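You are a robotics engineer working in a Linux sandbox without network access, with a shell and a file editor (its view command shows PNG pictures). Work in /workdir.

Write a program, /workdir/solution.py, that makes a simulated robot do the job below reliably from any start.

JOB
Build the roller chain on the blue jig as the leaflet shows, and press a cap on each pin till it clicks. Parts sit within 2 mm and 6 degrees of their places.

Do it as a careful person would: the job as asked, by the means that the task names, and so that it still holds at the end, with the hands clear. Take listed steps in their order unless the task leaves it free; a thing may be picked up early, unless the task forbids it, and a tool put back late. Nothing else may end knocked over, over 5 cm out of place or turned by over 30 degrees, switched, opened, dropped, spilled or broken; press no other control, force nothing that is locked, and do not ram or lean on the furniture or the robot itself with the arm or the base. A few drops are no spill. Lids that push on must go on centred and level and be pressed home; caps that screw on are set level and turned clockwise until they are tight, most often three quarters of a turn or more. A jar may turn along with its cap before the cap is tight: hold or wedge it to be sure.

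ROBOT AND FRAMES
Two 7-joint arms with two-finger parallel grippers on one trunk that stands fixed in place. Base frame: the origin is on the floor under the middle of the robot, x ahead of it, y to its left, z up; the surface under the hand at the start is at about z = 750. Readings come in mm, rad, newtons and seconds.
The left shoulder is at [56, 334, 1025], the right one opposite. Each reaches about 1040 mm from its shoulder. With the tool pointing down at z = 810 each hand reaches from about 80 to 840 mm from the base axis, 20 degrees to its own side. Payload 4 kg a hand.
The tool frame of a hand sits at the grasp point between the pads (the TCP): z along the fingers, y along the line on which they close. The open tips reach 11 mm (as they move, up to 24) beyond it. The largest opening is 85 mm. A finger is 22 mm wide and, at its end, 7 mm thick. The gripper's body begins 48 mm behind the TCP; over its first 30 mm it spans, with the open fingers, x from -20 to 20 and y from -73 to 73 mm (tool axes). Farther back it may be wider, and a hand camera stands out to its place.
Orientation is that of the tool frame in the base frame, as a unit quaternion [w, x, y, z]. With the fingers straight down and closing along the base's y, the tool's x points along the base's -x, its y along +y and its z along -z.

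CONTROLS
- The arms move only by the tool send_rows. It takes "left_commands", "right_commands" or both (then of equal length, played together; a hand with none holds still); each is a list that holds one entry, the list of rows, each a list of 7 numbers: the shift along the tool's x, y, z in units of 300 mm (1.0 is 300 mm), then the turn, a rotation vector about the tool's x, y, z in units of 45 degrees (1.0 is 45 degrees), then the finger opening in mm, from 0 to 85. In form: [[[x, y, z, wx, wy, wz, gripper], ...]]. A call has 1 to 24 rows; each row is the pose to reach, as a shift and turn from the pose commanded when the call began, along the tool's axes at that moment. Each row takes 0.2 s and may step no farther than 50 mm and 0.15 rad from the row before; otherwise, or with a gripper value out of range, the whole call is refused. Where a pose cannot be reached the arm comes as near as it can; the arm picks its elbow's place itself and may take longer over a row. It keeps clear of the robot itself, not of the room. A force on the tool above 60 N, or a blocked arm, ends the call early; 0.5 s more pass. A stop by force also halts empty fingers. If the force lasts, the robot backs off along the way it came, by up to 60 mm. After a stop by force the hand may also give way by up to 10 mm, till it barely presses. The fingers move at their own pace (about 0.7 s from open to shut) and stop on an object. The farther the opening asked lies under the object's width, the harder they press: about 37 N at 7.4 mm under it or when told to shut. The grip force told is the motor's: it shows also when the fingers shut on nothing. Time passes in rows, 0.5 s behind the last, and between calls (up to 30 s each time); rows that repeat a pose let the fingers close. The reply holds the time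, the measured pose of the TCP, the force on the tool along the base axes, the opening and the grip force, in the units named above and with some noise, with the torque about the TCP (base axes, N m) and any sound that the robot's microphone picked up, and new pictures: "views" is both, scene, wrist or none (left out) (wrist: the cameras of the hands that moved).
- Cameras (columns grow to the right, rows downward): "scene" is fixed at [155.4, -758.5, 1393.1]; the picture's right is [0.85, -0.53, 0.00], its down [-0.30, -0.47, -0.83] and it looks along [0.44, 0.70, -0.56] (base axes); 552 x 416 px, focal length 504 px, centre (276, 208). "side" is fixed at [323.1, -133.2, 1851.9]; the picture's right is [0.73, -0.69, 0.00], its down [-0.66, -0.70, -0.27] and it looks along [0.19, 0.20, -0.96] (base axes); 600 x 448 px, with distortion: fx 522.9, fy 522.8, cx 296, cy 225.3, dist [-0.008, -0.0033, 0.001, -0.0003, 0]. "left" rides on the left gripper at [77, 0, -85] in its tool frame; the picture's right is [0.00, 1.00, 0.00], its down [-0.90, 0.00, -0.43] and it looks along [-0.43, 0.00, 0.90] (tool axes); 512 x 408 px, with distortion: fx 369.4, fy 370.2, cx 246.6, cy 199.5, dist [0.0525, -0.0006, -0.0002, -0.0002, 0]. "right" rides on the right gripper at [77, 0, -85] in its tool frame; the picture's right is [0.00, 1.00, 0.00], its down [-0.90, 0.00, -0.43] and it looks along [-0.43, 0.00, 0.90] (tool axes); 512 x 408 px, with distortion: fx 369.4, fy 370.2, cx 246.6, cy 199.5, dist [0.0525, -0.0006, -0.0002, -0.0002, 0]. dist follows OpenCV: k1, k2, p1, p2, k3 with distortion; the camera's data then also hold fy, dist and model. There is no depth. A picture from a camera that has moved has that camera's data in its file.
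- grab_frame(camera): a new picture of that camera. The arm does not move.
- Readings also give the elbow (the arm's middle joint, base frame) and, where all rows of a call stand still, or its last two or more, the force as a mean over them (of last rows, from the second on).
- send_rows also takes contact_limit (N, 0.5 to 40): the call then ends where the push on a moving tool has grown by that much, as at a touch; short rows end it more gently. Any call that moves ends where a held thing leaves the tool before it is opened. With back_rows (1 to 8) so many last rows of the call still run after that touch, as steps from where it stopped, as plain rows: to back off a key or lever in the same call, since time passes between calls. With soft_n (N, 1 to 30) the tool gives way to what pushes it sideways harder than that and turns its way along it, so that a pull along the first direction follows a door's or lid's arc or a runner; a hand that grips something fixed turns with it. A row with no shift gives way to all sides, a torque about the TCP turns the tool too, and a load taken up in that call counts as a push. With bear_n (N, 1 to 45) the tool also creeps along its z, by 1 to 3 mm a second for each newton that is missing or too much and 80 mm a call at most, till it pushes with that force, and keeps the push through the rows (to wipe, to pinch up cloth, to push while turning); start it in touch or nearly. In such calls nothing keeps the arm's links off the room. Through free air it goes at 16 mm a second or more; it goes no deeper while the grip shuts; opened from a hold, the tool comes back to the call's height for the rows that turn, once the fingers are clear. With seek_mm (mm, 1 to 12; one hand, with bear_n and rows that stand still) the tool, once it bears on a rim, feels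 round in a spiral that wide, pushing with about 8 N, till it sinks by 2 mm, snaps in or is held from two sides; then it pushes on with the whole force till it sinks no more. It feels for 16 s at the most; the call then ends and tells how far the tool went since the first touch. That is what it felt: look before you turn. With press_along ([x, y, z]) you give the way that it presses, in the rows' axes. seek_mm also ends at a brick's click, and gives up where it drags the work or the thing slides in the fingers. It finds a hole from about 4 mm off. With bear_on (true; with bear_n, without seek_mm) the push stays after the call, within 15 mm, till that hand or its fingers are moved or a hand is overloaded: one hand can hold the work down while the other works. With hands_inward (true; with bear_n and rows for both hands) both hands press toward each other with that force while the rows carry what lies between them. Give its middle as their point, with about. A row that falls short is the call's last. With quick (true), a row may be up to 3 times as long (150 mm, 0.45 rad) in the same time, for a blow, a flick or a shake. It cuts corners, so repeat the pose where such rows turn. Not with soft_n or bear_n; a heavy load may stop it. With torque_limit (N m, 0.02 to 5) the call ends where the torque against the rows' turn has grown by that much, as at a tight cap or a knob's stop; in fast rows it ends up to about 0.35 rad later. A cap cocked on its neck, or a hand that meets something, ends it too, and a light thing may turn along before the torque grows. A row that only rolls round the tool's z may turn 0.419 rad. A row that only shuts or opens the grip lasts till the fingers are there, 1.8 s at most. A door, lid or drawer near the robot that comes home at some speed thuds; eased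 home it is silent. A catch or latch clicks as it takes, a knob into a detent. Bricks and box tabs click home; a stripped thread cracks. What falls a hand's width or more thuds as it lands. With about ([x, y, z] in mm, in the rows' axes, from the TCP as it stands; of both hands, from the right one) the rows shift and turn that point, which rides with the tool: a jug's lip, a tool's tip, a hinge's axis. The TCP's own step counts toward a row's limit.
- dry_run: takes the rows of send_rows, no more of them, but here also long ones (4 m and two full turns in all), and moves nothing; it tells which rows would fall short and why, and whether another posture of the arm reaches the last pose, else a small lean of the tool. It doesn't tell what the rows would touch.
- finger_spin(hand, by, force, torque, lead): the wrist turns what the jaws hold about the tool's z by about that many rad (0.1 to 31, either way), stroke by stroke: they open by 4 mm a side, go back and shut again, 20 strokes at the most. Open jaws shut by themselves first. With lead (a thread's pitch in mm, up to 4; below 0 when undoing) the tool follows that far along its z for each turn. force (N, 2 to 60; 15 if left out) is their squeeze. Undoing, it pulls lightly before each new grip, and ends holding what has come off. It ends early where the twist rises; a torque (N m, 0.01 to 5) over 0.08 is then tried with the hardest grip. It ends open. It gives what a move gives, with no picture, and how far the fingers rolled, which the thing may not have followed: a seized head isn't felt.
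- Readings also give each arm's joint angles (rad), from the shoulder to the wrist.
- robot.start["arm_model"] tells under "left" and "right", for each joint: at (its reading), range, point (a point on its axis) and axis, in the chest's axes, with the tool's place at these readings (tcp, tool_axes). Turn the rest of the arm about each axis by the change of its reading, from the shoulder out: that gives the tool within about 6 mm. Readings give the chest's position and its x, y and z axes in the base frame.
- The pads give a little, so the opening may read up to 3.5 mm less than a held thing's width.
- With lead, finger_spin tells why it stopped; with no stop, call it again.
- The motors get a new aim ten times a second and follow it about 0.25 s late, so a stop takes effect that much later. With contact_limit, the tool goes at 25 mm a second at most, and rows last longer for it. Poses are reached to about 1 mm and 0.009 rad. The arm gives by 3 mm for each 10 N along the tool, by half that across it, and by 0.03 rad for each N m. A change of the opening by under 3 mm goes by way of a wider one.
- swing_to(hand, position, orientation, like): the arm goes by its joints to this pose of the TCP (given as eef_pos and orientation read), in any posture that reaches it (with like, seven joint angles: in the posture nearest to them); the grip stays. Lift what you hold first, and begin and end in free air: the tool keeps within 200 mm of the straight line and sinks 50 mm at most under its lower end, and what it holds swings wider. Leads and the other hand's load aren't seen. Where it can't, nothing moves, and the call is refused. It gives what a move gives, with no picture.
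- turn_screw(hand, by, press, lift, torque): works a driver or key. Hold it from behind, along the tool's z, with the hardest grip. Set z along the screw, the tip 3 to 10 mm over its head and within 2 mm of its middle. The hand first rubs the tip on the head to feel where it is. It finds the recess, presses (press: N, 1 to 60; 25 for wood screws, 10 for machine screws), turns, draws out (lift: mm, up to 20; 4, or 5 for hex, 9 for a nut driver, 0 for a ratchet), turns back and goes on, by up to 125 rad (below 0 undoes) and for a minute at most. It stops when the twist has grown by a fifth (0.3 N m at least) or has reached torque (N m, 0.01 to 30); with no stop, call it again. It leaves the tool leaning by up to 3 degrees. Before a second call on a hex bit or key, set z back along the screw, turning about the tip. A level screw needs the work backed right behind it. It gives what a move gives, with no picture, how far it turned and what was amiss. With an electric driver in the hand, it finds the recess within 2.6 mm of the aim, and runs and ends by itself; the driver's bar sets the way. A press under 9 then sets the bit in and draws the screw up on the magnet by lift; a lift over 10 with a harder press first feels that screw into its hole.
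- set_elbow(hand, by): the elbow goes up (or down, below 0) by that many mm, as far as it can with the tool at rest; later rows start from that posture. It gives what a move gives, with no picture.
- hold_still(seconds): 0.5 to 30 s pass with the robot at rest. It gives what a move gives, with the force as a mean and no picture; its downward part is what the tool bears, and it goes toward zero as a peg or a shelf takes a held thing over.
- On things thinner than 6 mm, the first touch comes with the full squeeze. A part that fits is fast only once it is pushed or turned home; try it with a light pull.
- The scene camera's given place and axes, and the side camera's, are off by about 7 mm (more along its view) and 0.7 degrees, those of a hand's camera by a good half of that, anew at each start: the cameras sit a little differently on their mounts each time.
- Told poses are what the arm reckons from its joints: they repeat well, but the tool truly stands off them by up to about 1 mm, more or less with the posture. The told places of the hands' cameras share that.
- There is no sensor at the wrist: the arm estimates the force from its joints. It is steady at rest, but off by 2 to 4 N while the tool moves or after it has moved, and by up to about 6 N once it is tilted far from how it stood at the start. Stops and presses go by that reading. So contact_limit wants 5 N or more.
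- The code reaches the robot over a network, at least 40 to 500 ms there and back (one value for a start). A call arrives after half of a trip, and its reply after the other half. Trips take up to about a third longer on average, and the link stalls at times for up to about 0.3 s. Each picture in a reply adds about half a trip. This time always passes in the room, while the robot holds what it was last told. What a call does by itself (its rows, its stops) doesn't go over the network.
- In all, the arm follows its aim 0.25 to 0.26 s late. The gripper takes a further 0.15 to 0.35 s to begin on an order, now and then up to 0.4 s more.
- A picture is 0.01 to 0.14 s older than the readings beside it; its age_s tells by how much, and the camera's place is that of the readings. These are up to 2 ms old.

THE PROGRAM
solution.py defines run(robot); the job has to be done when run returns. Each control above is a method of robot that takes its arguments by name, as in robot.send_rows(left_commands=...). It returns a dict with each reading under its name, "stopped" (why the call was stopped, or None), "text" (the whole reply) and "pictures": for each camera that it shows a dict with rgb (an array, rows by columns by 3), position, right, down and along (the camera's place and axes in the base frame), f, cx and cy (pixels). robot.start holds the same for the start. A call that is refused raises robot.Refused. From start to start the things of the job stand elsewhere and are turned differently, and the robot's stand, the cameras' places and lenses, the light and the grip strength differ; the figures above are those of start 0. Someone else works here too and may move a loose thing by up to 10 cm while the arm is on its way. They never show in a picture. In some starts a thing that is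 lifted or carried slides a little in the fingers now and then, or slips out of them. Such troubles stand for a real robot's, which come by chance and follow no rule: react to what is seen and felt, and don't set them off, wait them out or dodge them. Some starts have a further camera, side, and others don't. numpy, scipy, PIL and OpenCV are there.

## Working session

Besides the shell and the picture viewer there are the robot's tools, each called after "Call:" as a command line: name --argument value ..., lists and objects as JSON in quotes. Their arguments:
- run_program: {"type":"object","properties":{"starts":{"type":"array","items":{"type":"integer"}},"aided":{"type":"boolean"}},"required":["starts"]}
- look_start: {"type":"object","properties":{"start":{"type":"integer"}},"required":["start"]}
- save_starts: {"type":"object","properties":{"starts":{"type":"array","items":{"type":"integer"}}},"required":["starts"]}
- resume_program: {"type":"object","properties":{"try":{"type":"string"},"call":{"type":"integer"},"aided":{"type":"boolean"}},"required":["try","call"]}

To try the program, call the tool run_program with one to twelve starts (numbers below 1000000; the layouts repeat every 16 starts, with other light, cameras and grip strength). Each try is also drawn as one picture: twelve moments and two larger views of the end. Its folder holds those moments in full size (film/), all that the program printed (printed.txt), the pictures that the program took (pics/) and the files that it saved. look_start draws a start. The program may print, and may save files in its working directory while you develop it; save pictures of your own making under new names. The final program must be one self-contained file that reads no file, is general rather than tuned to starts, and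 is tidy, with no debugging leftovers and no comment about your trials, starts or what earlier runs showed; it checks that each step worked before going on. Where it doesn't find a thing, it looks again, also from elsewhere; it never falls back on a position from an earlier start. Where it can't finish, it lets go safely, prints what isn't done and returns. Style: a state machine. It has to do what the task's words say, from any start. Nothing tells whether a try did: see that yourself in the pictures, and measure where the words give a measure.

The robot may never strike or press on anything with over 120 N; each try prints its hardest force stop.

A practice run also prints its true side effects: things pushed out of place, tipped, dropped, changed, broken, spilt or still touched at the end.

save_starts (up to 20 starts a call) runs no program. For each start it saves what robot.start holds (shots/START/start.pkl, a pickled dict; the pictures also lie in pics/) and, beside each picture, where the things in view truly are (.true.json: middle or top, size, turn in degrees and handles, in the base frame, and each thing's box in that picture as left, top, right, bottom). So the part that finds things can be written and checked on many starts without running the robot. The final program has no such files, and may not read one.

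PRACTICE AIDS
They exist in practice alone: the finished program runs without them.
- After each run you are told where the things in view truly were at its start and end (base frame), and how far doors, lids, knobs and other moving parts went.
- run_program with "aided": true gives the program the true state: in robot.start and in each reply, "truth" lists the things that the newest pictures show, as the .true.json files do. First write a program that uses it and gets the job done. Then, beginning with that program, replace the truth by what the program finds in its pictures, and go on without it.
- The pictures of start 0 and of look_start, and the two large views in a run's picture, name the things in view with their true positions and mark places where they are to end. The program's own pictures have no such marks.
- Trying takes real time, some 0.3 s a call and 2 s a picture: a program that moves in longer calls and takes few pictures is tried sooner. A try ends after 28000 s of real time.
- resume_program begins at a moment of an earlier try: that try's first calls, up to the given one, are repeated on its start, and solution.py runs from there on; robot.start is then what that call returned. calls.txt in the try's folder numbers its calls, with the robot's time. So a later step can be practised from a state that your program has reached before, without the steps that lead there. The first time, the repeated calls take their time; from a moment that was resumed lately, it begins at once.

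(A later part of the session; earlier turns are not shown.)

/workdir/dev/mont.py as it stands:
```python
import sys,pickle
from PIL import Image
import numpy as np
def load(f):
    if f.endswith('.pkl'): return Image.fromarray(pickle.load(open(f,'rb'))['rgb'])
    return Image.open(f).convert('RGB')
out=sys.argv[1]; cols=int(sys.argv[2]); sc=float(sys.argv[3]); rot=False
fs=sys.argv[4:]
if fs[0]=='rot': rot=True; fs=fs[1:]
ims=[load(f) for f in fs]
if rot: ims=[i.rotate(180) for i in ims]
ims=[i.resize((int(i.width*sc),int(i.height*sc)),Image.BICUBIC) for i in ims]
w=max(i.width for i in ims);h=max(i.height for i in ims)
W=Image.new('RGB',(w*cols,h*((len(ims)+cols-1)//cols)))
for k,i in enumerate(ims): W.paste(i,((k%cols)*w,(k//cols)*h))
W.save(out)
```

View /workdir/pics/a.png

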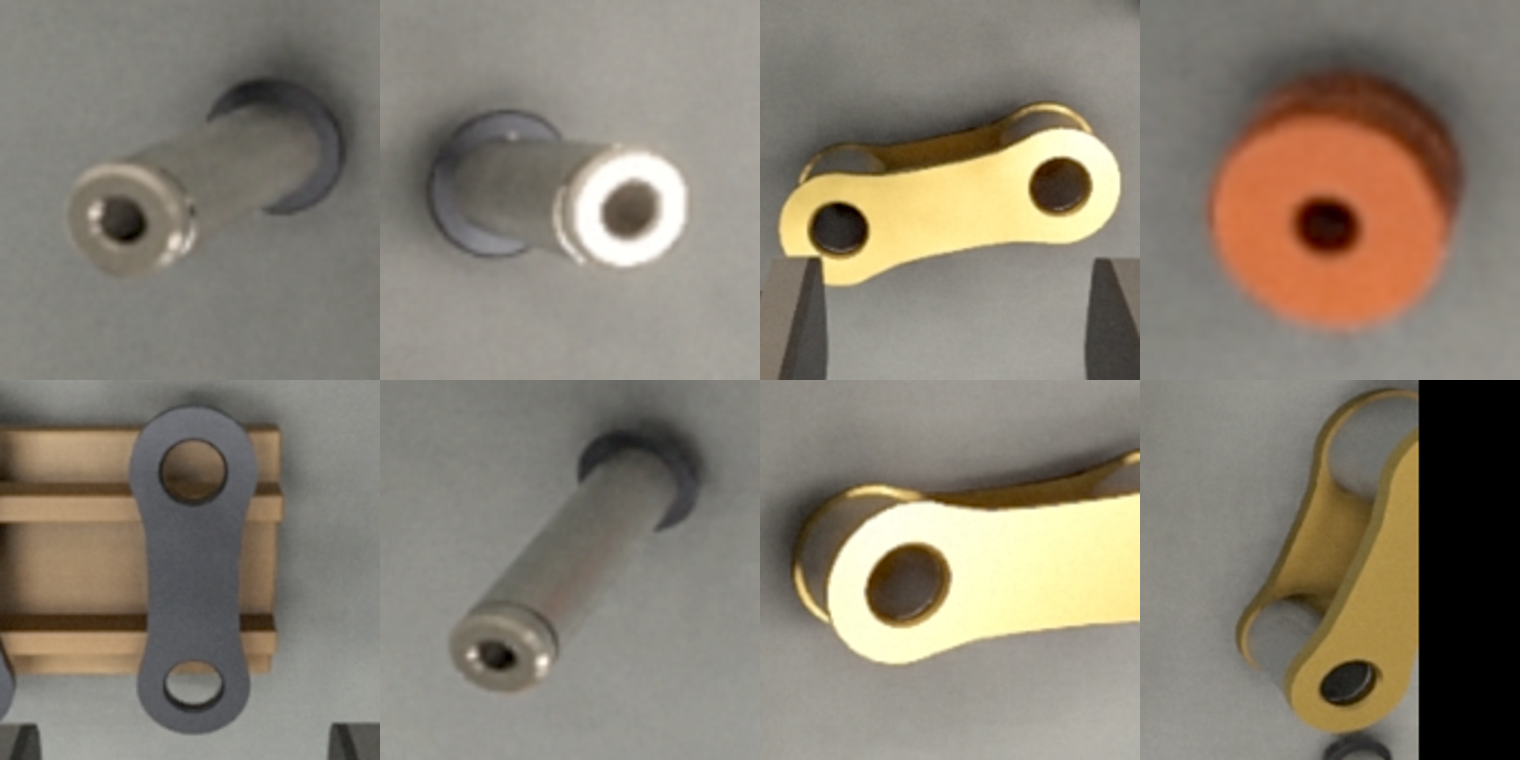

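View /workdir/pics/b.png

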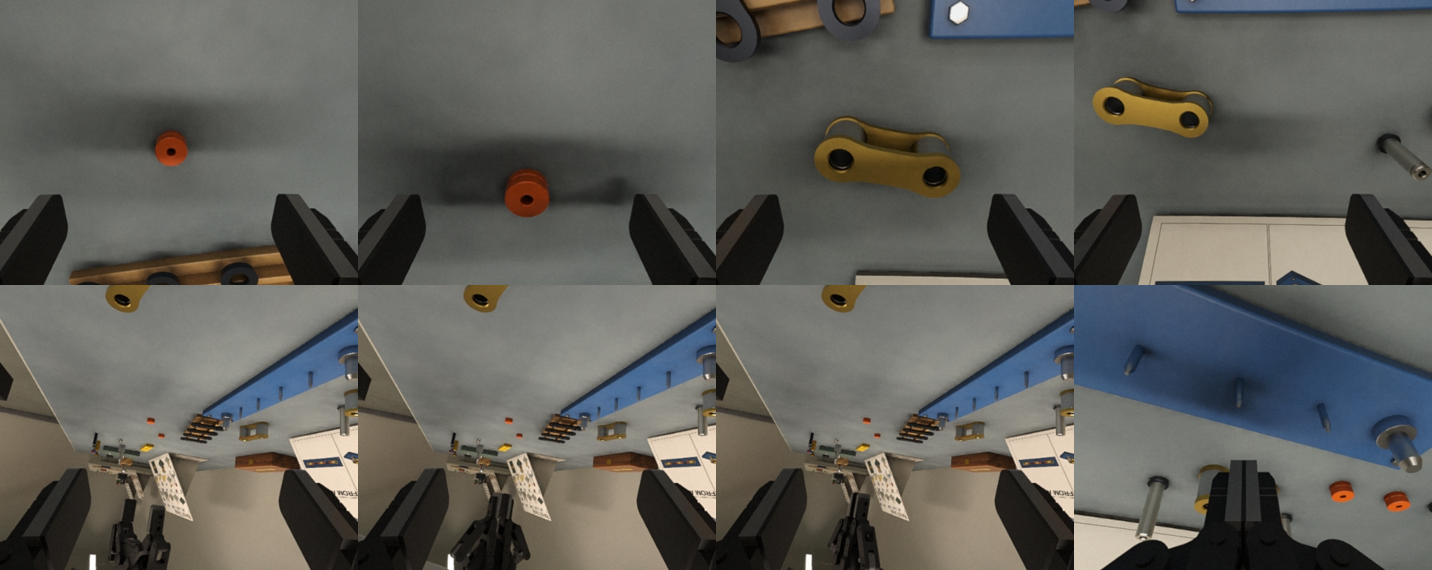

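```bash
cd /workdir/dev && cat > base1.py <<'E'
import numpy as np, pickle, builtins
def print(*a):
    with open('log.txt','a') as f: builtins.print(*a,file=f)
from scipy.spatial.transform import Rotation as Rot
np.set_printoptions(suppress=True,precision=2,linewidth=200)
DOWN=np.diag([-1.,1,-1])
def rot(v): return Rot.from_rotvec(v).as_matrix()
def q2R(q): return Rot.from_quat([q[1],q[2],q[3],q[0]]).as_matrix()
def tool(yaw=0,lean=0): return rot([0,0,np.radians(yaw)])@rot([0,-np.radians(lean),0])@DOWN
SH={'left':np.array([60.,335,1025]),'right':np.array([60.,-335,1025])}
def tip(w): return 11+np.sqrt(57.5**2-(37-(85.4-w)/2)**2)-44
N=[0]
class Hand:
    def __init__(s,robot,h):
        s.r=robot; s.h=h; s.sg=1 if h=='left' else -1; s.read(robot.start); s.grip=85. if s.op>80 else s.op
        if robot.start[h+'_finger_force']>3: s.grip=0
    def read(s,L):
        h=s.h; s.L=L; s.p=np.array(L[h+'_eef_pos'],float); s.R=R=q2R(L[h+'_orientation']); s.op=L[h+'_opening']; s.q=L[h+'_joint angles']
        w=s.p-310*R[:,2]-SH[h]; g=np.degrees(np.arctan2(w[1],w[0])+s.sg*(np.pi-s.q[6])); y=np.degrees(np.arctan2(-R[0,1],R[1,1]))
        s.yaw=g+(y-g+180)%360-180; s.lean=np.degrees(np.arctan2(-R[2,0],-R[2,2]))
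    def go(s,p=None,yaw=None,lean=None,grip=None,step=45,hold=0,name=None,d=None,**kw):
        p=s.p if p is None else np.array(p,float)
        if d is not None: p=p+d
        keep=yaw is None and lean is None
        yaw=s.yaw if yaw is None else yaw; lean=s.lean if lean is None else lean
        if grip is not None: s.grip=grip
        n=max(1,int(np.ceil(max(np.linalg.norm(p-s.p)/step,np.hypot(yaw-s.yaw,lean-s.lean)/7.5))))
        path=[(s.p+(p-s.p)*k/n,s.R if keep else tool(s.yaw+(yaw-s.yaw)*k/n,s.lean+(lean-s.lean)*k/n)) for k in list(range(1,n+1))+[n]*hold]
        p0,R0=s.p,s.R
        for a in range(0,len(path),24):
            rows=[list(map(float,[*(R0.T@(q-p0)/300),*(Rot.from_matrix(R0.T@R).as_rotvec()/(np.pi/4)),s.grip])) for q,R in path[a:a+24]]
            p0,R0=path[a:a+24][-1]
            if name and a+24>=len(path): kw['views']='wrist'
            L=s.r.send_rows(**{s.h+'_commands':[rows]},**kw); s.read(L); N[0]+=1
            if L['stopped'] or 'out of reach' in L['text']: break
        s.say(p)
        if name and L.get('pictures'): s.save(L,name)
        return L
    def save(s,L,name):
        d=dict(L['pictures'][s.h]); d[s.h+'_pose']=(s.p,s.R); d[s.h+'_opening']=s.op; d['truth']=L.get('truth'); d['cam']=s.h
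        pickle.dump(d,open(f'{N[0]:03d}_{s.h}_{name}.pkl','wb'))
        print('   pic',name,'cam',(np.array(d['position'])-s.p)@s.R,[(t['name'][:7],t['centre'],t['yaw'],t['tilt']) for t in d['truth'] or [] if np.hypot(*(np.array(t['centre'][:2])-s.p[:2]))<32])
    def say(s,p):
        L=s.L; h=s.h
        extra=[l for l in L['text'].split('\n') if not l.startswith(('t:','left_','right_','chest','left joints','right joints','truth'))]
        print(f"{N[0]} t={L['t']} {h} {s.p} {s.yaw:.1f} {s.lean:.1f} err {np.round(s.p-p,1)} F {L[h+'_contact_force']} op {s.op} gf {L[h+'_finger_force']} stop {L['stopped']} {extra or ''}")
def reach(h,p,yaw,lean): return np.linalg.norm(np.array(p)-310*tool(yaw,lean)[:,2]-SH[h])
PARK={'left':([400,470,1000],90,0,85),'right':([400,-470,1000],-90,0,85)}
E
cat > e1.py <<'E'
J=np.array([638.7,11.7]); A=np.array([-.0025,1])
def move(H,src,dst,y0,y1,lean,zg,zh,ze,w,tag,g=0,**kw):
    off=lambda y:-24*tool(y,lean)[:,2]
    H.go(np.r_[src,860]+off(y0),y0,lean,w,name=tag+'_look')
    H.go(np.r_[src,zg]+off(y0),y0,lean,step=15,name=tag+'_down')
    H.go(grip=g,name=tag+'_shut')
    H.go(np.r_[src,860]+off(y0),y0,lean,name=tag+'_lift')
    H.go(np.r_[dst,860]+off(y1),y1,lean)
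    H.go(np.r_[dst,zh]+off(y1),y1,lean,step=15,name=tag+'_hover')
    H.go(np.r_[dst,ze]+off(y1),step=4,contact_limit=7,name=tag+'_in',**kw)
def leave(H,w,tag):
    H.go(grip=w); H.go(d=[0,0,870-H.p[2]],step=20,name=tag+'_left')
def run(robot):
    L,R=Hand(robot,'left'),Hand(robot,'right')
    R.go(*PARK['right']); L.go([500,350,950],90,0)
    for k,(src,y0,lean,y1) in enumerate((((774,9),160,-25,135),((797,142),165,-20,135),((717,266),170,0,150),((544,379),180,0,150))):
        dst=J+A*50.8*(k-1.5)
        move(L,src,dst,y0,y1,lean,782,782+12+24,782+12-8,35,f'pin{k}'); leave(L,30,f'pin{k}')
    L.go(*PARK['left'])
    for k,src in enumerate(((637,-195),(647,-248))):
        R.go([*src,900],-170,0,36)
        move(R,src,J+A*50.8*(2*k-1),-170,-270,-20*k,766,817,756,36,f'plate{k}'); leave(R,34,f'plate{k}')
    R.go(*PARK['right'])
E
cat base1.py e1.py > ../solution.py
```

```text
(no output)
```

Call:
run_program --starts '[0]' --aided true

```text
start 0: the program ran to its end; ended at 137 s after 60 calls; force stops 0; side effects: none; picture: runs/008_start0/film.png
truly, at the start (base frame, mm): chain pin middle [544.0, 379.0, 774.0], turned -107.0 degrees; outer plate middle [637.0, -195.0, 770.0], turned 10.0 degrees; chain pin middle [797.0, 142.0, 774.0], turned 79.0 degrees; outer plate middle [647.0, -248.0, 770.0], turned 10.0 degrees; chain pin middle [717.0, 266.0, 774.0], turned 118.0 degrees; outer plate middle [657.0, -301.0, 770.0], turned 10.0 degrees; chain pin middle [774.0, 9.0, 774.0], turned -17.0 degrees; outer plate middle [666.0, -354.0, 770.0], turned 10.0 degrees; roller link middle [425.0, 152.0, 765.0], turned 74.0 degrees; roller link middle [749.0, 76.0, 765.0], turned -99.0 degrees; roller link middle [736.0, -174.0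, 765.0], turned 78.0 degrees; retaining cap middle [720.0, 218.0, 755.0], turned 159.0 degrees; retaining cap middle [724.0, 162.0, 755.0], turned -104.0 degrees; retaining cap middle [593.0, -445.0, 755.0], turned 119.0 degrees; retaining cap middle [529.0, -300.0, 755.0], turned -139.0 degrees; pin stand middle [600.0, 310.0, 763.0], turned -90.0 degrees
truly, at the end (base frame, mm): chain pin middle [627.0, 120.0, 769.0], turned -156.0 degrees; outer plate middle [640.0, -39.0, 768.0], turned -90.0 degrees; chain pin middle [640.0, -15.0, 786.0], turned 50.0 degrees; outer plate middle [644.0, -249.0, 770.0], turned 23.0 degrees; chain pin middle [705.0, 133.0, 757.0], turned 10.0 degrees; outer plate middle [657.0, -301.0, 770.0], turned 10.0 degrees; chain pin middle [640.0, -65.0, 786.0], turned -42.0 degrees; outer plate middle [666.0, -354.0, 770.0], turned 10.0 degrees; roller link middle [425.0, 152.0, 765.0], turned 74.0 degrees; roller link middle [749.0, 76.0, 765.0], turned -99.0 degrees; roller link middle [736.0, -174.0, 765.0], turned 78.0 degrees; retaining cap middle [720.0, 218.0, 755.0], turned 159.0 degrees; retaining cap middle [724.0, 162.0, 755.0], turned -104.0 degrees; retaining cap middle [593.0, -445.0, 755.0], turned 119.0 degrees; retaining cap middle [529.0, -300.0, 755.0], turned -139.0 degrees; vee block middle [400.0, -650.0, 771.0], turned 0.0 degrees
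```

```bash
cd /workdir/runs/008_start0 && cut -c1-260 log.txt | grep -v "pic.*_\(down\|shut\|hover\)" | sed 's/ left / /;s/ right / /;s/stop None//'
```

```text
1 t=3.5 [ 399.5 -470.3  999.3] -89.8 -0.2 err [-0.5 -0.3 -0.7] F [-0.7, 0.5, 0.4] op 85.2 gf 0.1  
2 t=6.9 [500.3 349.8 949.2] 90.0 -0.2 err [ 0.3 -0.2 -0.8] F [-0.2, -0.3, -0.4] op 85.2 gf 0.0  
3 t=10.5 [764.4  14.  882.6] 159.9 -25.2 err [-0.1  1.5  0.8] F [-1.0, 0.1, -0.5] op 34.9 gf 0.1  
   pic pin0_look cam [ 76.92  -0.17 -84.25] [('chain p', [774.0, 9.0, 774.0], -17.0, 0)]
4 t=13.5 [763.8  10.2 803.5] 159.9 -25.0 err [-0.7 -2.3 -0.3] F [-0.3, 1.2, -1.4] op 34.9 gf 0.1  
5 t=15.3 [763.9  11.2 803.1] 159.9 -25.0 err [ 0.1  1.  -0.4] F [-0.3, 0.8, -1.4] op 12.1 gf 36.7  
6 t=16.7 [764.   11.9 881.2] 160.0 -24.7 err [-0.5 -0.6 -0.6] F [0.0, 0.9, -3.1] op 12.1 gf 36.6  
   pic pin0_lift cam [ 76.99  -0.27 -84.1 ] [('chain p', [774.0, 9.0, 852.0], -17.0, 1)]
7 t=18.6 [632.8 -57.6 882.5] 135.0 -24.9 err [ 1.1 -0.3  0.7] F [-1.5, -0.8, -2.3] op 12.1 gf 37.0  
8 t=20.1 [631.2 -57.6 839.2] 135.0 -25.0 err [-0.5 -0.3 -0.6] F [-0.9, 0.0, -1.7] op 12.1 gf 36.4  
9 t=22.9 [632.4 -57.7 815.2] 135.1 -25.3 err [ 0.7 -0.4  7.4] F [-0.8, -0.8, 1.9] op 12.1 gf 37.1 stop stopped in row 8 (left hand): the force on the tool changed by as much as was asked; the commanded pose now lies on the row's line, as far along as the 
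   pic pin0_in cam [ 76.96  -0.16 -84.21] [('chain p', [640.0, -65.0, 786.0], -42.0, 0)]
10 t=24.7 [631.6 -57.2 815.2] 135.1 -25.3 err [-0.8  0.5  0. ] F [-1.4, -0.3, 0.6] op 29.6 gf 0.0  
11 t=26.1 [632.1 -57.3 869.8] 135.1 -25.3 err [ 0.5 -0.1 -0.2] F [-1.9, 0.8, -3.1] op 29.6 gf 0.1  
   pic pin0_left cam [ 76.77  -0.09 -83.97] [('chain p', [640.0, -65.0, 786.0], -42.0, 0)]
12 t=28.3 [789.4 143.5 882.4] 165.0 -19.7 err [ 0.3 -0.6 -0.2] F [-0.9, -1.0, -0.3] op 34.9 gf 0.1  
   pic pin1_look cam [ 76.6   -0.35 -84.34] [('chain p', [797.0, 142.0, 774.0], 79.0, 0)]
13 t=30.5 [788.8 144.6 804.1] 165.0 -20.2 err [-0.3  0.5 -0.5] F [-1.1, 0.8, -0.8] op 34.9 gf 0.1  
14 t=32.8 [788.7 144.5 804.6] 165.0 -20.2 err [-0.1 -0.1  0.5] F [-1.4, 0.7, -1.1] op 12.1 gf 37.3  
15 t=34.3 [788.8 144.9 882.3] 165.0 -20.2 err [-0.3  0.8 -0.3] F [-0.9, -0.7, -1.8] op 12.1 gf 36.9  
   pic pin1_lift cam [ 76.76  -0.06 -83.97] [('chain p', [797.0, 143.0, 852.0], 79.0, 0)]
16 t=37.2 [633.7  -7.6 882.6] 135.2 -19.8 err [0.7 0.3 0. ] F [-1.2, -1.0, -0.9] op 12.1 gf 36.9  
17 t=38.6 [633.2  -7.4 841.4] 135.1 -20.1 err [0.2 0.5 0.8] F [-0.7, 0.9, -1.7] op 12.1 gf 36.8  
18 t=41.5 [633.9  -8.7 816.4] 135.0 -20.1 err [ 0.9 -0.8  7.8] F [0.7, 0.2, 0.3] op 12.1 gf 36.2 stop stopped in row 9 (left hand): the force on the tool changed by as much as was asked; the commanded pose now lies on the row's line, as far along as the t
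   pic pin1_in cam [ 76.63  -0.06 -84.48] [('chain p', [640.0, -15.0, 786.0], 49.0, 0)]
19 t=43.1 [632.8  -8.  816.7] 135.0 -20.1 err [-1.1  0.7  0.3] F [0.0, 0.8, -1.5] op 29.9 gf 0.1  
20 t=45.3 [632.8  -9.3 869.4] 135.1 -20.1 err [ 0.  -1.3 -0.6] F [-1.4, -0.3, -0.2] op 29.9 gf 0.0  
   pic pin1_left cam [ 76.73  -0.09 -84.33] [('chain p', [640.0, -15.0, 786.0], 49.0, 0)]
21 t=47.7 [717.8 266.1 885.1] 169.7 -0.0 err [0.8 0.1 1.1] F [1.1, -0.8, -0.9] op 34.9 gf 0.1  
   pic pin2_look cam [ 77.14   0.11 -84.17] [('chain p', [717.0, 266.0, 774.0], 118.0, 0)]
22 t=49.9 [717.7 266.3 806.5] 170.1 -0.1 err [0.7 0.3 0.5] F [-0.1, -0.1, 0.1] op 34.9 gf 0.0  
23 t=51.9 [717.2 266.3 806.3] 170.1 -0.1 err [-0.5  0.  -0.2] F [0.2, -0.7, -0.1] op 12.1 gf 36.8  
24 t=53.3 [716.8 266.6 883.3] 170.1 0.1 err [-0.2  0.6 -0.7] F [0.7, 0.8, -1.0] op 12.1 gf 37.1  
   pic pin2_lift cam [ 77.3    0.21 -84.24] [('chain p', [717.0, 267.0, 851.0], 118.0, 1)]
25 t=55.7 [640.2  44.5 884.4] 150.5 0.0 err [1.6 7.4 0.4] F [0.5, 0.0, -1.3] op 0.0 gf 29.6 stop stopped in row 6 (left hand): the held thing left the tool; the commanded pose is now the measured one ['stopped in row 6 (left hand): the held thing left the
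26 t=57.2 [639.   38.  841.5] 150.0 -0.0 err [ 0.4  0.9 -0.5] F [-1.1, -0.4, -0.2] op 0.0 gf 29.8  
27 t=59.8 [638.9  37.  810.1] 150.1 -0.0 err [ 0.3 -0.1  0.1] F [0.3, 0.1, -0.3] op 0.0 gf 29.5  
   pic pin2_in cam [ 76.97  -0.14 -84.07] []
28 t=61.6 [639.   36.9 810.6] 150.1 -0.0 err [ 0.1 -0.1  0.5] F [-0.1, -0.2, -0.4] op 29.9 gf 0.1  
29 t=63.2 [638.6  37.1 869.6] 150.1 -0.0 err [-0.4  0.2 -0.4] F [-0.4, 0.0, -0.8] op 29.9 gf 0.1  
   pic pin2_left cam [ 76.84  -0.18 -84.27] []
30 t=65.8 [543.8 379.4 883.1] 180.0 -0.2 err [-0.2  0.4 -0.9] F [0.5, -0.1, -1.3] op 34.9 gf 0.1  
   pic pin3_look cam [ 77.04   0.24 -84.39] [('chain p', [544.0, 379.0, 774.0], -107.0, 0)]
31 t=68.0 [543.7 378.6 806.2] 179.9 0.2 err [-0.3 -0.4  0.2] F [0.1, -1.2, -1.2] op 34.9 gf 0.1  
32 t=69.8 [543.8 378.9 806.4] 180.0 0.3 err [0.1 0.3 0.2] F [0.8, -1.8, -1.5] op 12.1 gf 37.2  
33 t=71.3 [544.2 379.3 884.4] 180.1 0.0 err [0.2 0.3 0.4] F [0.2, 0.5, -1.9] op 12.1 gf 36.2  
   pic pin3_lift cam [ 77.     0.02 -84.  ] [('chain p', [545.0, 379.0, 852.0], -107.0, 0)]
34 t=73.9 [637.3  86.4 882.8] 150.1 -0.0 err [-1.2 -1.5 -1.2] F [-1.0, -0.5, -1.9] op 12.1 gf 36.7  
35 t=75.3 [639.5  89.  842.7] 149.7 0.0 err [1.  1.1 0.7] F [0.8, -0.3, -0.5] op 12.1 gf 36.5  
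36 t=77.1 [639.6  88.7 838.5] 149.7 0.0 err [ 1.1  0.8 28.5] F [0.9, -0.2, 0.5] op 12.1 gf 36.5 stop stopped in row 4 (left hand): the force on the tool changed by as much as was asked; the commanded pose now lies on the row's line, as far along as the to
   pic pin3_in cam [ 76.9   -0.26 -84.04] [('chain p', [640.0, 89.0, 806.0], -137.0, 0)]
37 t=78.7 [639.5  88.8 838.5] 149.7 0.0 err [-0.1  0.1  0. ] F [0.8, -0.1, 0.0] op 29.9 gf 0.1  
38 t=80.0 [639.   89.3 870.3] 149.6 -0.0 err [-0.5  0.5  0.3] F [0.7, 0.6, -1.9] op 29.9 gf 0.0  
   pic pin3_left cam [ 76.82  -0.06 -84.2 ] []
39 t=83.5 [ 397.9  468.9 1000.2] 90.2 0.1 err [-2.1 -1.1  0.2] F [0.3, -0.1, -2.5] op 85.2 gf 0.0  
40 t=86.7 [ 636.4 -193.9  898.7] -170.2 0.0 err [-0.6  1.1 -1.3] F [-0.5, -0.7, -0.1] op 36.4 gf 0.0  
41 t=87.7 [ 638.  -196.   885.2] -169.4 0.1 err [ 1.  -1.   1.2] F [-0.9, -0.8, 0.6] op 36.4 gf 0.1  
   pic plate0_look cam [ 76.17   0.14 -83.83] [('outer p', [637.0, -195.0, 770.0], 10.0, 0)]
42 t=90.1 [ 637.  -194.2  789.8] -170.1 -0.1 err [ 0.   0.8 -0.2] F [-0.6, -0.8, 1.5] op 36.4 gf 0.2  
43 t=91.7 [ 636.9 -194.3  790.2] -170.1 -0.1 err [-0.1 -0.1  0.4] F [-0.6, -0.9, 2.4] op 20.1 gf 37.1  
44 t=93.4 [ 637.  -195.5  884. ] -170.1 -0.2 err [ 0.  -0.5  0. ] F [-1.2, 0.7, -0.6] op 20.1 gf 36.7  
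   pic plate0_lift cam [ 76.17   0.4  -83.87] [('outer p', [637.0, -196.0, 864.0], 10.0, 0)]
45 t=97.2 [638.5 -38.9 883.7] -270.1 -0.3 err [-0.3  0.2 -0.3] F [-0.8, -1.5, 0.8] op 20.1 gf 36.6  
46 t=98.7 [638.7 -38.9 840.6] -269.9 0.1 err [-0.1  0.2 -0.4] F [-0.9, -0.1, -0.3] op 20.1 gf 37.2  
47 t=102.9 [639.6 -39.3 788.2] -269.9 0.0 err [ 0.8 -0.2  8.2] F [-0.9, -1.0, 1.5] op 20.1 gf 36.8 stop stopped in row 16 (right hand): the force on the tool changed by as much as was asked; the commanded pose now lies on the row's line, as far along as 
   pic plate0_in cam [ 77.2    0.58 -84.  ] [('outer p', [640.0, -39.0, 768.0], -90.0, 0), ('chain p', [640.0, -15.0, 786.0], 50.0, 0), ('chain p', [640.0, -65.0, 786.0], -42.0, 0)]
48 t=104.6 [639.6 -39.2 788.2] -269.9 0.0 err [0.  0.1 0. ] F [-0.7, -0.9, 1.3] op 34.0 gf 0.1  
49 t=106.5 [638.6 -39.9 870. ] -269.9 0.1 err [-1.  -0.7  0. ] F [-1.5, -0.1, 0.6] op 34.0 gf 0.0  
   pic plate0_left cam [ 77.38   0.87 -84.01] [('outer p', [640.0, -39.0, 768.0], -90.0, 0), ('chain p', [640.0, -15.0, 786.0], 50.0, 0), ('chain p', [640.0, -65.0, 786.0], -42.0, 0)]
50 t=110.3 [ 646.9 -248.   899.7] -169.9 -0.1 err [-0.1  0.  -0.3] F [-0.9, -0.4, 1.2] op 36.0 gf 0.1  
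51 t=111.8 [ 639.  -249.8  882.6] -170.3 -19.9 err [ 0.1 -0.4  0. ] F [0.4, -0.7, 0.0] op 36.0 gf 0.1  
   pic plate1_look cam [ 76.14  -0.08 -84.32] [('outer p', [647.0, -248.0, 770.0], 10.0, 0), ('plate r', [652.0, -275.0, 759.0], -80.0, 0)]
52 t=114.2 [ 639.5 -249.2  788.1] -169.9 -19.9 err [ 0.6  0.2 -0.5] F [-0.9, -0.4, -0.9] op 36.0 gf 0.0  
53 t=115.8 [ 639.3 -249.   788.3] -169.9 -19.9 err [-0.2  0.2  0.2] F [-0.4, -0.7, -1.1] op 20.1 gf 36.8  
54 t=117.5 [ 638.5 -249.2  882.8] -169.7 -20.1 err [-0.4  0.2  0.2] F [1.6, -1.3, -1.3] op 20.1 gf 0.0  
   pic plate1_lift cam [ 76.12   0.   -84.04] [('outer p', [646.0, -248.0, 848.0], 14.0, 11), ('plate r', [652.0, -275.0, 759.0], -80.0, 0)]
55 t=118.6 [ 638.1 -246.1  883.2] -169.7 -20.2 err [  -0.5 -316.8    0.6] F [0.6, 1.5, -1.7] op 0.0 gf 29.8 stop stopped in row 1 (right hand): the held thing the tool; the commanded pose is now the measured one ['stopped in row 1 (right hand): the 
56 t=123.8 [638.2  32.5 843.4] -259.1 -20.2 err [ -0.4 -38.2   3.8] F [-0.2, -0.9, 1.1] op 0.0 gf 29.8  ['right hand out of reach, approached as far as the arm can: row 20 (row 20: joint 4 at its end (1 is at the shoulder); short by 6.0 mm and 0
57 t=126.3 [636.5  41.6 825.3] -259.0 -19.9 err [ -2.1 -29.1  46.7] F [-0.4, -1.5, -0.4] op 0.0 gf 29.8  ['right hand out of reach, approached as far as the arm can: row 6 (row 6: joint 4 at its end (1 is at the shoulder); short by 5.0 mm and 0.
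   pic plate1_in cam [ 76.87   0.78 -83.83] []
58 t=128.3 [636.5  41.5 825.1] -259.0 -19.9 err [ 0.  -0.1 -0.2] F [-0.4, -1.4, -0.2] op 34.0 gf 0.1  
59 t=130.4 [634.6  39.9 854.8] -258.9 -20.0 err [ -1.9  -1.6 -15.2] F [0.4, -2.0, 0.3] op 34.0 gf 0.1  ['right hand out of reach, approached as far as the arm can: row 3 (row 3: joint 4 at its end (1 is at the shoulder); short by 15.0 mm and 0.0
   pic plate1_left cam [ 77.17   0.63 -83.75] []
60 t=136.7 [ 400.3 -471.1  999.2] -90.1 -0.4 err [ 0.3 -1.1 -0.8] F [0.0, -0.2, -0.1] op 84.8 gf 0.1  
```

```bash
cd /workdir/runs/008_start0 && python3 ../../dev/mont.py ../../pics/a.png 4 0.75 008*.pkl 009*.pkl 023*.pkl 035*.pkl 029*.pkl 043*.pkl 046*.pkl 047*.pkl 049*.pkl 053*.pkl 054*.pkl 042*.pkl; grep -A1 -E "^(25|55) " log.txt | cut -c1-900; cat calls.txt | sed -n 20,28p
```

```text
25 t=55.7 left [640.2  44.5 884.4] 150.5 0.0 err [1.6 7.4 0.4] F [0.5, 0.0, -1.3] op 0.0 gf 29.6 stop stopped in row 6 (left hand): the held thing left the tool; the commanded pose is now the measured one ['stopped in row 6 (left hand): the held thing left the tool; the commanded pose is now the measured one']
26 t=57.2 left [639.   38.  841.5] 150.0 -0.0 err [ 0.4  0.9 -0.5] F [-1.1, -0.4, -0.2] op 0.0 gf 29.8 stop None 
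--
55 t=118.6 right [ 638.1 -246.1  883.2] -169.7 -20.2 err [  -0.5 -316.8    0.6] F [0.6, 1.5, -1.7] op 0.0 gf 29.8 stop stopped in row 1 (right hand): the held thing left the tool; the commanded pose is now the measured one ['stopped in row 1 (right hand): the held thing left the tool; the commanded pose is now the measured one']
56 t=123.8 right [638.2  32.5 843.4] -259.1 -20.2 err [ -0.4 -38.2   3.8] F [-0.2, -0.9, 1.1] op 0.0 gf 29.8 stop None ['right hand out of reach, approached as far as the arm can: row 20 (row 20: joint 4 at its end (1 is at the shoulder); short by 6.0 mm and 0.035 rad)']
20 45.3 s send_rows
21 47.7 s send_rows
22 49.9 s send_rows
23 51.9 s send_rows
24 53.3 s send_rows
25 55.7 s send_rows
26 57.2 s send_rows
27 59.8 s send_rows
28 61.6 s send_rows
```

View /workdir/pics/a.png

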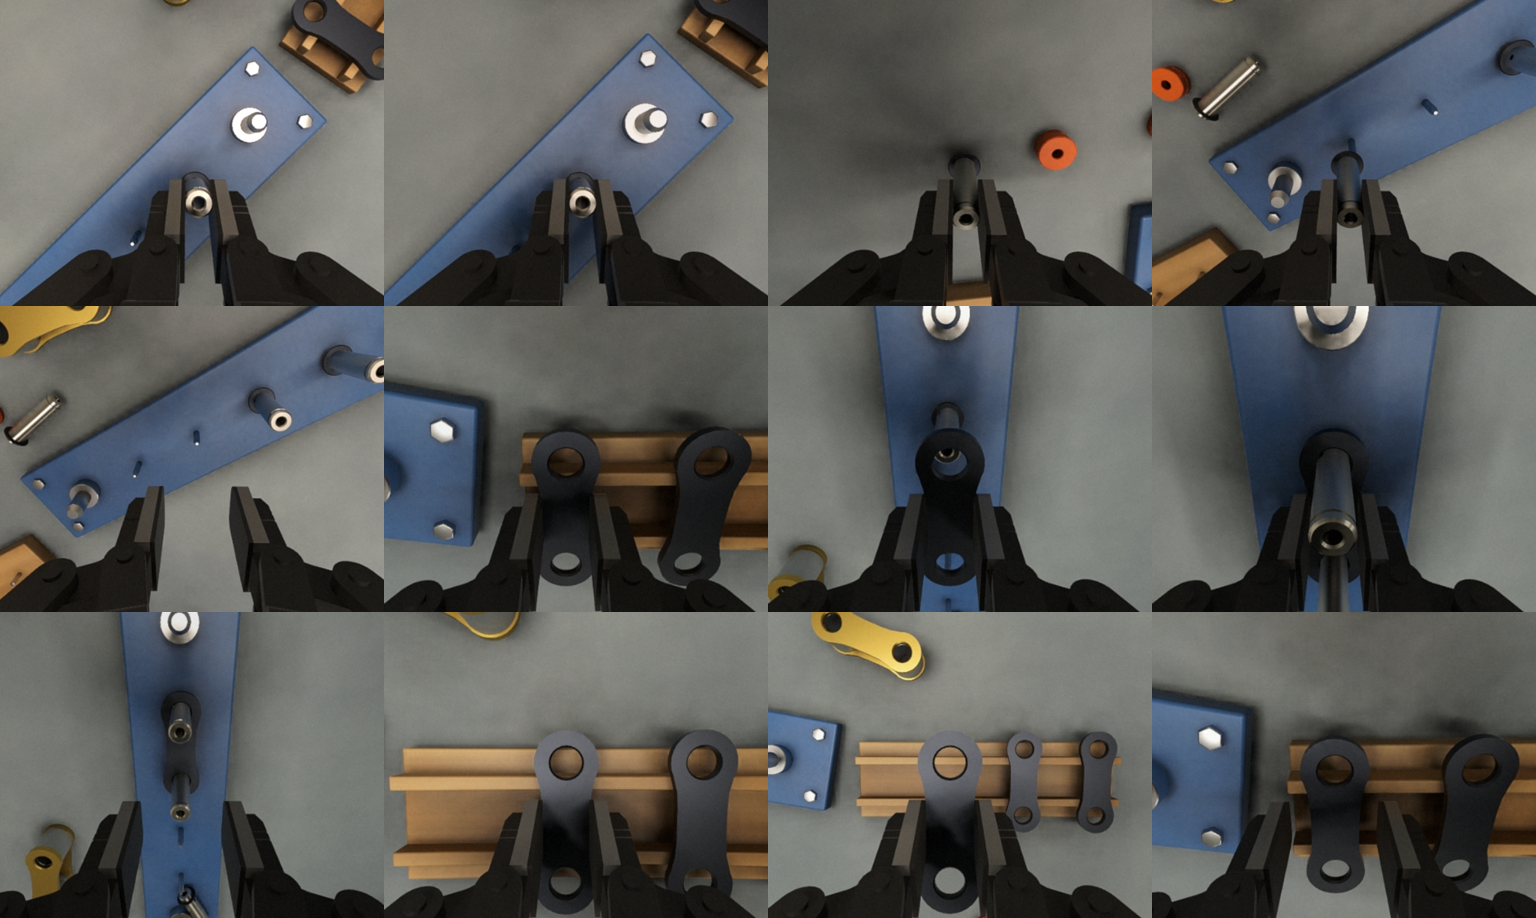

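```bash
cd /workdir/dev && cat > e2.py <<'E'
def scan(H,c,zh,ze,offs,yaw,lean):
    for o in offs:
        H.go([c[0]+o[0],c[1]+o[1],zh+6],yaw,lean); H.go([c[0]+o[0],c[1]+o[1],zh],yaw,lean); a=H.p.copy()
        H.go(d=[0,0,ze-zh],step=4,contact_limit=7); print('SCAN',o,'from',a[:2]-c,'to',H.p[:2]-c,H.p[2],H.op)
        H.go(d=[0,0,zh+6-H.p[2]])
def run(robot):
    L,R=Hand(robot,'left'),Hand(robot,'right')
    c=np.array([639.5,86.8])
    L.go(d=[0,0,5])
    scan(L,c,843,826,[(x,0) for x in(-3,-2,-1.3,0,1.3,2,3)]+[(0,y) for y in(-3,-2,-1.3,1.3,2,3)],150,0)
    L.go([c[0]+2.5,c[1],846],150,0); L.go(d=[0,0,-12],step=4,contact_limit=7)
    L.go(hold=1,bear_n=8,seek_mm=4,name='seek')
    L.go(d=[0,0,812-L.p[2]],step=4,contact_limit=7,name='in')
    L.go(grip=30); L.go(d=[0,0,50],name='left')
    L.go([720,218,870],170,0,36); L.go([720,218,776],170,0,name='capdown'); L.go(grip=0,name='capshut'); L.go(d=[0,0,90],name='caplift')
    L.go([*c,860],170,0); L.go([*c,842],170,0,name='caphover'); L.go(d=[0,0,-20],step=4,contact_limit=7,name='captouch')
    for f in(10,15,20,25,30,40):
        r=L.go(hold=6,bear_n=f,name='press')
        if 'click' in r['text']: break
    L.go(grip=36); L.go(d=[0,0,40],name='capleft')
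E
cat base1.py e2.py > ../solution.py
```

```text
(no output)
```

Call:
resume_program --try "008_start0" --call 35 --aided true

```text
start 0: the program ran to its end; ended at 188 s after 74 calls; force stops 0; side effects: none; picture: runs/009_start0/film.png
truly, at the start (base frame, mm): chain pin middle [544.0, 379.0, 774.0], turned -107.0 degrees; outer plate middle [637.0, -195.0, 770.0], turned 10.0 degrees; chain pin middle [797.0, 142.0, 774.0], turned 79.0 degrees; outer plate middle [647.0, -248.0, 770.0], turned 10.0 degrees; chain pin middle [717.0, 266.0, 774.0], turned 118.0 degrees; outer plate middle [657.0, -301.0, 770.0], turned 10.0 degrees; chain pin middle [774.0, 9.0, 774.0], turned -17.0 degrees; outer plate middle [666.0, -354.0, 770.0], turned 10.0 degrees; roller link middle [425.0, 152.0, 765.0], turned 74.0 degrees; roller link middle [749.0, 76.0, 765.0], turned -99.0 degrees; roller link middle [736.0, -174.0, 765.0], turned 78.0 degrees; retaining cap middle [720.0, 218.0, 755.0], turned 159.0 degrees; retaining cap middle [724.0, 162.0, 755.0], turned -104.0 degrees; retaining cap middle [593.0, -445.0, 755.0], turned 119.0 degrees; retaining cap middle [529.0, -300.0, 755.0], turned -139.0 degrees; pin stand middle [600.0, 310.0, 763.0], turned -90.0 degrees
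truly, at the end (base frame, mm): chain pin middle [649.0, 64.0, 769.0], turned -117.0 degrees; outer plate middle [637.0, -195.0, 770.0], turned 10.0 degrees; chain pin middle [640.0, -15.0, 786.0], turned 49.0 degrees; outer plate middle [647.0, -248.0, 770.0], turned 10.0 degrees; chain pin middle [705.0, 133.0, 757.0], turned 10.0 degrees; outer plate middle [657.0, -301.0, 770.0], turned 10.0 degrees; chain pin middle [640.0, -65.0, 786.0], turned -42.0 degrees; outer plate middle [666.0, -354.0, 770.0], turned 10.0 degrees; roller link middle [425.0, 152.0, 765.0], turned 74.0 degrees; roller link middle [749.0, 76.0, 765.0], turned -99.0 degrees; roller link middle [736.0, -174.0, 765.0], turned 78.0 degrees; retaining cap middle [640.0, 85.0, 778.0], turned 170.0 degrees; retaining cap middle [724.0, 162.0, 755.0], turned -104.0 degrees; retaining cap middle [593.0, -445.0, 755.0], turned 119.0 degrees; retaining cap middle [529.0, -300.0, 755.0], turned -139.0 degrees; pin stand middle [600.0, 310.0, 763.0], turned -90.0 degrees
```

```bash
cd /workdir/runs/009_start0 && grep SCAN log.txt; grep -A40 "^5[4-9] " log.txt | cut -c1-420 | tail -34; python3 ../../dev/mont.py ../../pics/a.png 4 0.75 *.pkl
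```

```text
SCAN (-3, 0) from [-3.1  0.1] to [-2.4 -0.5] 838.5 12.1
SCAN (-2, 0) from [-2.8 -0.6] to [-2.2 -1. ] 838.6 12.1
SCAN (-1.3, 0) from [-1.5  0.4] to [-0.6 -0.7] 826.6 12.1
SCAN (0, 0) from [0.7 0.5] to [0.7 0.2] 838.4 12.1
SCAN (1.3, 0) from [1.7 1.1] to [2.4 0.5] 838.4 12.1
SCAN (2, 0) from [2.1 0.4] to [2.7 0. ] 838.3 12.1
SCAN (3, 0) from [3.6 0.6] to [4.  0.1] 838.1 12.1
SCAN (0, -3) from [-0.4 -2.9] to [-0.3 -2.8] 838.4 12.1
SCAN (0, -2) from [-0.3 -1.4] to [-0.5 -1.4] 838.1 12.1
SCAN (0, -1.3) from [ 0.6 -0.5] to [ 0.6 -0.8] 838.0 12.1
SCAN (0, 1.3) from [0.8 1.1] to [1.  1.1] 835.5 12.1
SCAN (0, 2) from [-0.6  2.3] to [0.4 2.1] 835.5 12.1
SCAN (0, 3) from [0.5 2.6] to [1.1 2.9] 835.4 12.1
56 t=151.1 left [634.8  79.2 829.5] 149.9 -0.1 err [-6.9 -8.7 -5.7] F [-1.0, -0.4, -1.4] op 12.1 gf 36.8 stop None ['the left tool went since the first touch: [-7.5, -8.3, -5.7]']
   pic seek cam [ 76.84  -0.1  -84.29] [('chain p', [633.0, 81.0, 798.0], -141.0, 13)]
57 t=153.4 left [635.5  79.1 817.6] 149.9 -0.1 err [ 0.7 -0.1  5.6] F [-0.1, -0.6, -0.8] op 12.1 gf 36.7 stop stopped in row 5 (left hand): the force on the tool changed by as much as was asked; the commanded pose now lies on the row's line, as far along as the tool got ["stopped in row 5 (left hand): the force on the tool changed by as much as was asked; the commanded pose now lies on the row's line, as far along as
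   pic in cam [ 77.11  -0.03 -84.19] [('chain p', [634.0, 81.0, 787.0], -141.0, 14)]
58 t=155.2 left [634.6  79.2 817.6] 149.9 -0.1 err [-0.9  0.1  0. ] F [0.8, -0.4, -1.7] op 29.9 gf 0.0 stop None 
59 t=156.5 left [635.2  79.3 867.3] 149.9 -0.1 err [ 0.6  0.1 -0.3] F [0.2, 0.8, -2.0] op 29.9 gf 0.0 stop None 
   pic left cam [ 76.94   0.07 -83.99] [('chain p', [649.0, 67.0, 769.0], -119.0, 93)]
60 t=158.3 left [719.5 217.5 869.5] 170.0 0.1 err [-0.5 -0.5 -0.5] F [-0.8, -0.9, -1.7] op 35.5 gf 0.0 stop None 
61 t=159.9 left [719.8 218.6 776.5] 169.9 0.1 err [-0.2  0.6  0.5] F [0.3, 2.2, -1.7] op 36.0 gf 0.2 stop None 
   pic capdown cam [ 76.96  -0.04 -84.47] [('retaini', [720.0, 218.0, 755.0], 159.0, 0)]
62 t=161.7 left [720.4 219.3 776.8] 169.9 0.1 err [0.6 0.7 0.3] F [0.0, 1.2, -0.7] op 18.9 gf 37.3 stop None 
   pic capshut cam [ 76.98   0.06 -84.27] [('retaini', [720.0, 220.0, 755.0], 159.0, 0)]
63 t=163.1 left [719.7 218.8 866.3] 169.9 0.0 err [-0.7 -0.5 -0.5] F [-0.1, 0.0, -2.2] op 17.7 gf 37.4 stop None 
   pic caplift cam [ 77.12  -0.2  -84.26] [('retaini', [722.0, 219.0, 845.0], 146.0, 1)]
64 t=165.7 left [639.9  86.9 859.5] 169.9 -0.2 err [ 0.4  0.1 -0.5] F [-1.7, -1.3, 0.2] op 17.7 gf 36.5 stop None 
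65 t=166.7 left [639.7  87.1 842.7] 170.4 0.1 err [0.2 0.3 0.7] F [0.7, -1.1, 0.0] op 17.7 gf 36.4 stop None 
   pic caphover cam [ 77.12  -0.03 -84.35] [('chain p', [649.0, 67.0, 769.0], -119.0, 93), ('retaini', [641.0, 87.0, 821.0], 146.0, 1)]
66 t=168.8 left [640.   87.3 821.7] 170.4 0.2 err [ 0.3  0.2 -1. ] F [0.7, -0.5, -0.7] op 17.7 gf 37.5 stop None 
   pic captouch cam [ 76.67   0.13 -84.21] [('chain p', [649.0, 67.0, 769.0], -119.0, 93), ('retaini', [642.0, 87.0, 800.0], 146.0, 1)]
67 t=171.2 left [639.9  85.7 802.8] 170.4 0.1 err [ -0.1  -1.6 -18.9] F [-2.8, -0.4, 7.9] op 17.7 gf 37.5 stop None 
   pic press cam [ 76.93   0.17 -84.04] [('chain p', [649.0, 65.0, 769.0], -117.0, 93), ('retaini', [642.0, 86.0, 781.0], 146.0, 1)]
68 t=173.6 left [639.9  85.6 802.5] 170.4 -0.0 err [ 0.  -0.1 -0.3] F [-4.8, 1.0, 14.5] op 17.7 gf 36.9 stop None 
   pic press cam [ 77.23  -0.13 -83.86] [('chain p', [649.0, 65.0, 769.0], -117.0, 93), ('retaini', [642.0, 85.0, 781.0], 146.0, 2)]
69 t=176.0 left [639.9  85.6 802.4] 170.4 -0.0 err [ 0.   0.  -0.1] F [-7.0, 2.1, 20.3] op 17.7 gf 36.9 stop None 
   pic press cam [ 77.23  -0.13 -83.86] [('chain p', [649.0, 65.0, 769.0], -117.0, 93), ('retaini', [642.0, 85.0, 781.0], 146.0, 2)]
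70 t=178.4 left [639.9  85.5 802.3] 170.4 -0.0 err [ 0.  -0.1 -0.1] F [-8.6, 2.5, 24.8] op 17.7 gf 36.5 stop None 
   pic press cam [ 77.04   0.07 -83.95] [('chain p', [649.0, 65.0, 769.0], -117.0, 93), ('retaini', [642.0, 85.0, 780.0], 146.0, 2)]
71 t=180.8 left [640.   85.3 802.1] 170.4 -0.0 err [ 0.1 -0.2 -0.2] F [-10.4, 3.6, 29.1] op 17.7 gf 36.9 stop None 
   pic press cam [ 76.89  -0.21 -84.05] [('chain p', [649.0, 65.0, 769.0], -117.0, 93), ('retaini', [642.0, 85.0, 780.0], 146.0, 2)]
72 t=183.2 left [640.   85.2 801.9] 170.4 -0.1 err [ 0.  -0.1 -0.2] F [-14.7, 6.1, 40.7] op 17.7 gf 37.0 stop None 
   pic press cam [ 76.79  -0.06 -84.13] [('chain p', [649.0, 64.0, 769.0], -117.0, 93), ('retaini', [642.0, 85.0, 780.0], 146.0, 2)]
73 t=186.6 left [639.8  85.5 803.8] 170.4 -0.0 err [-0.2  0.3  1.9] F [1.0, 0.0, -1.8] op 36.0 gf 0.1 stop None 
74 t=187.6 left [639.6  87.4 815.2] 170.4 -0.0 err [ -0.2   1.9 -28.6] F [-0.5, 0.5, -2.3] op 36.0 gf 0.0 stop None 
   pic capleft cam [ 76.93  -0.08 -83.96] [('chain p', [649.0, 64.0, 769.0], -117.0, 93), ('retaini', [640.0, 85.0, 778.0], 170.0, 31)]
```

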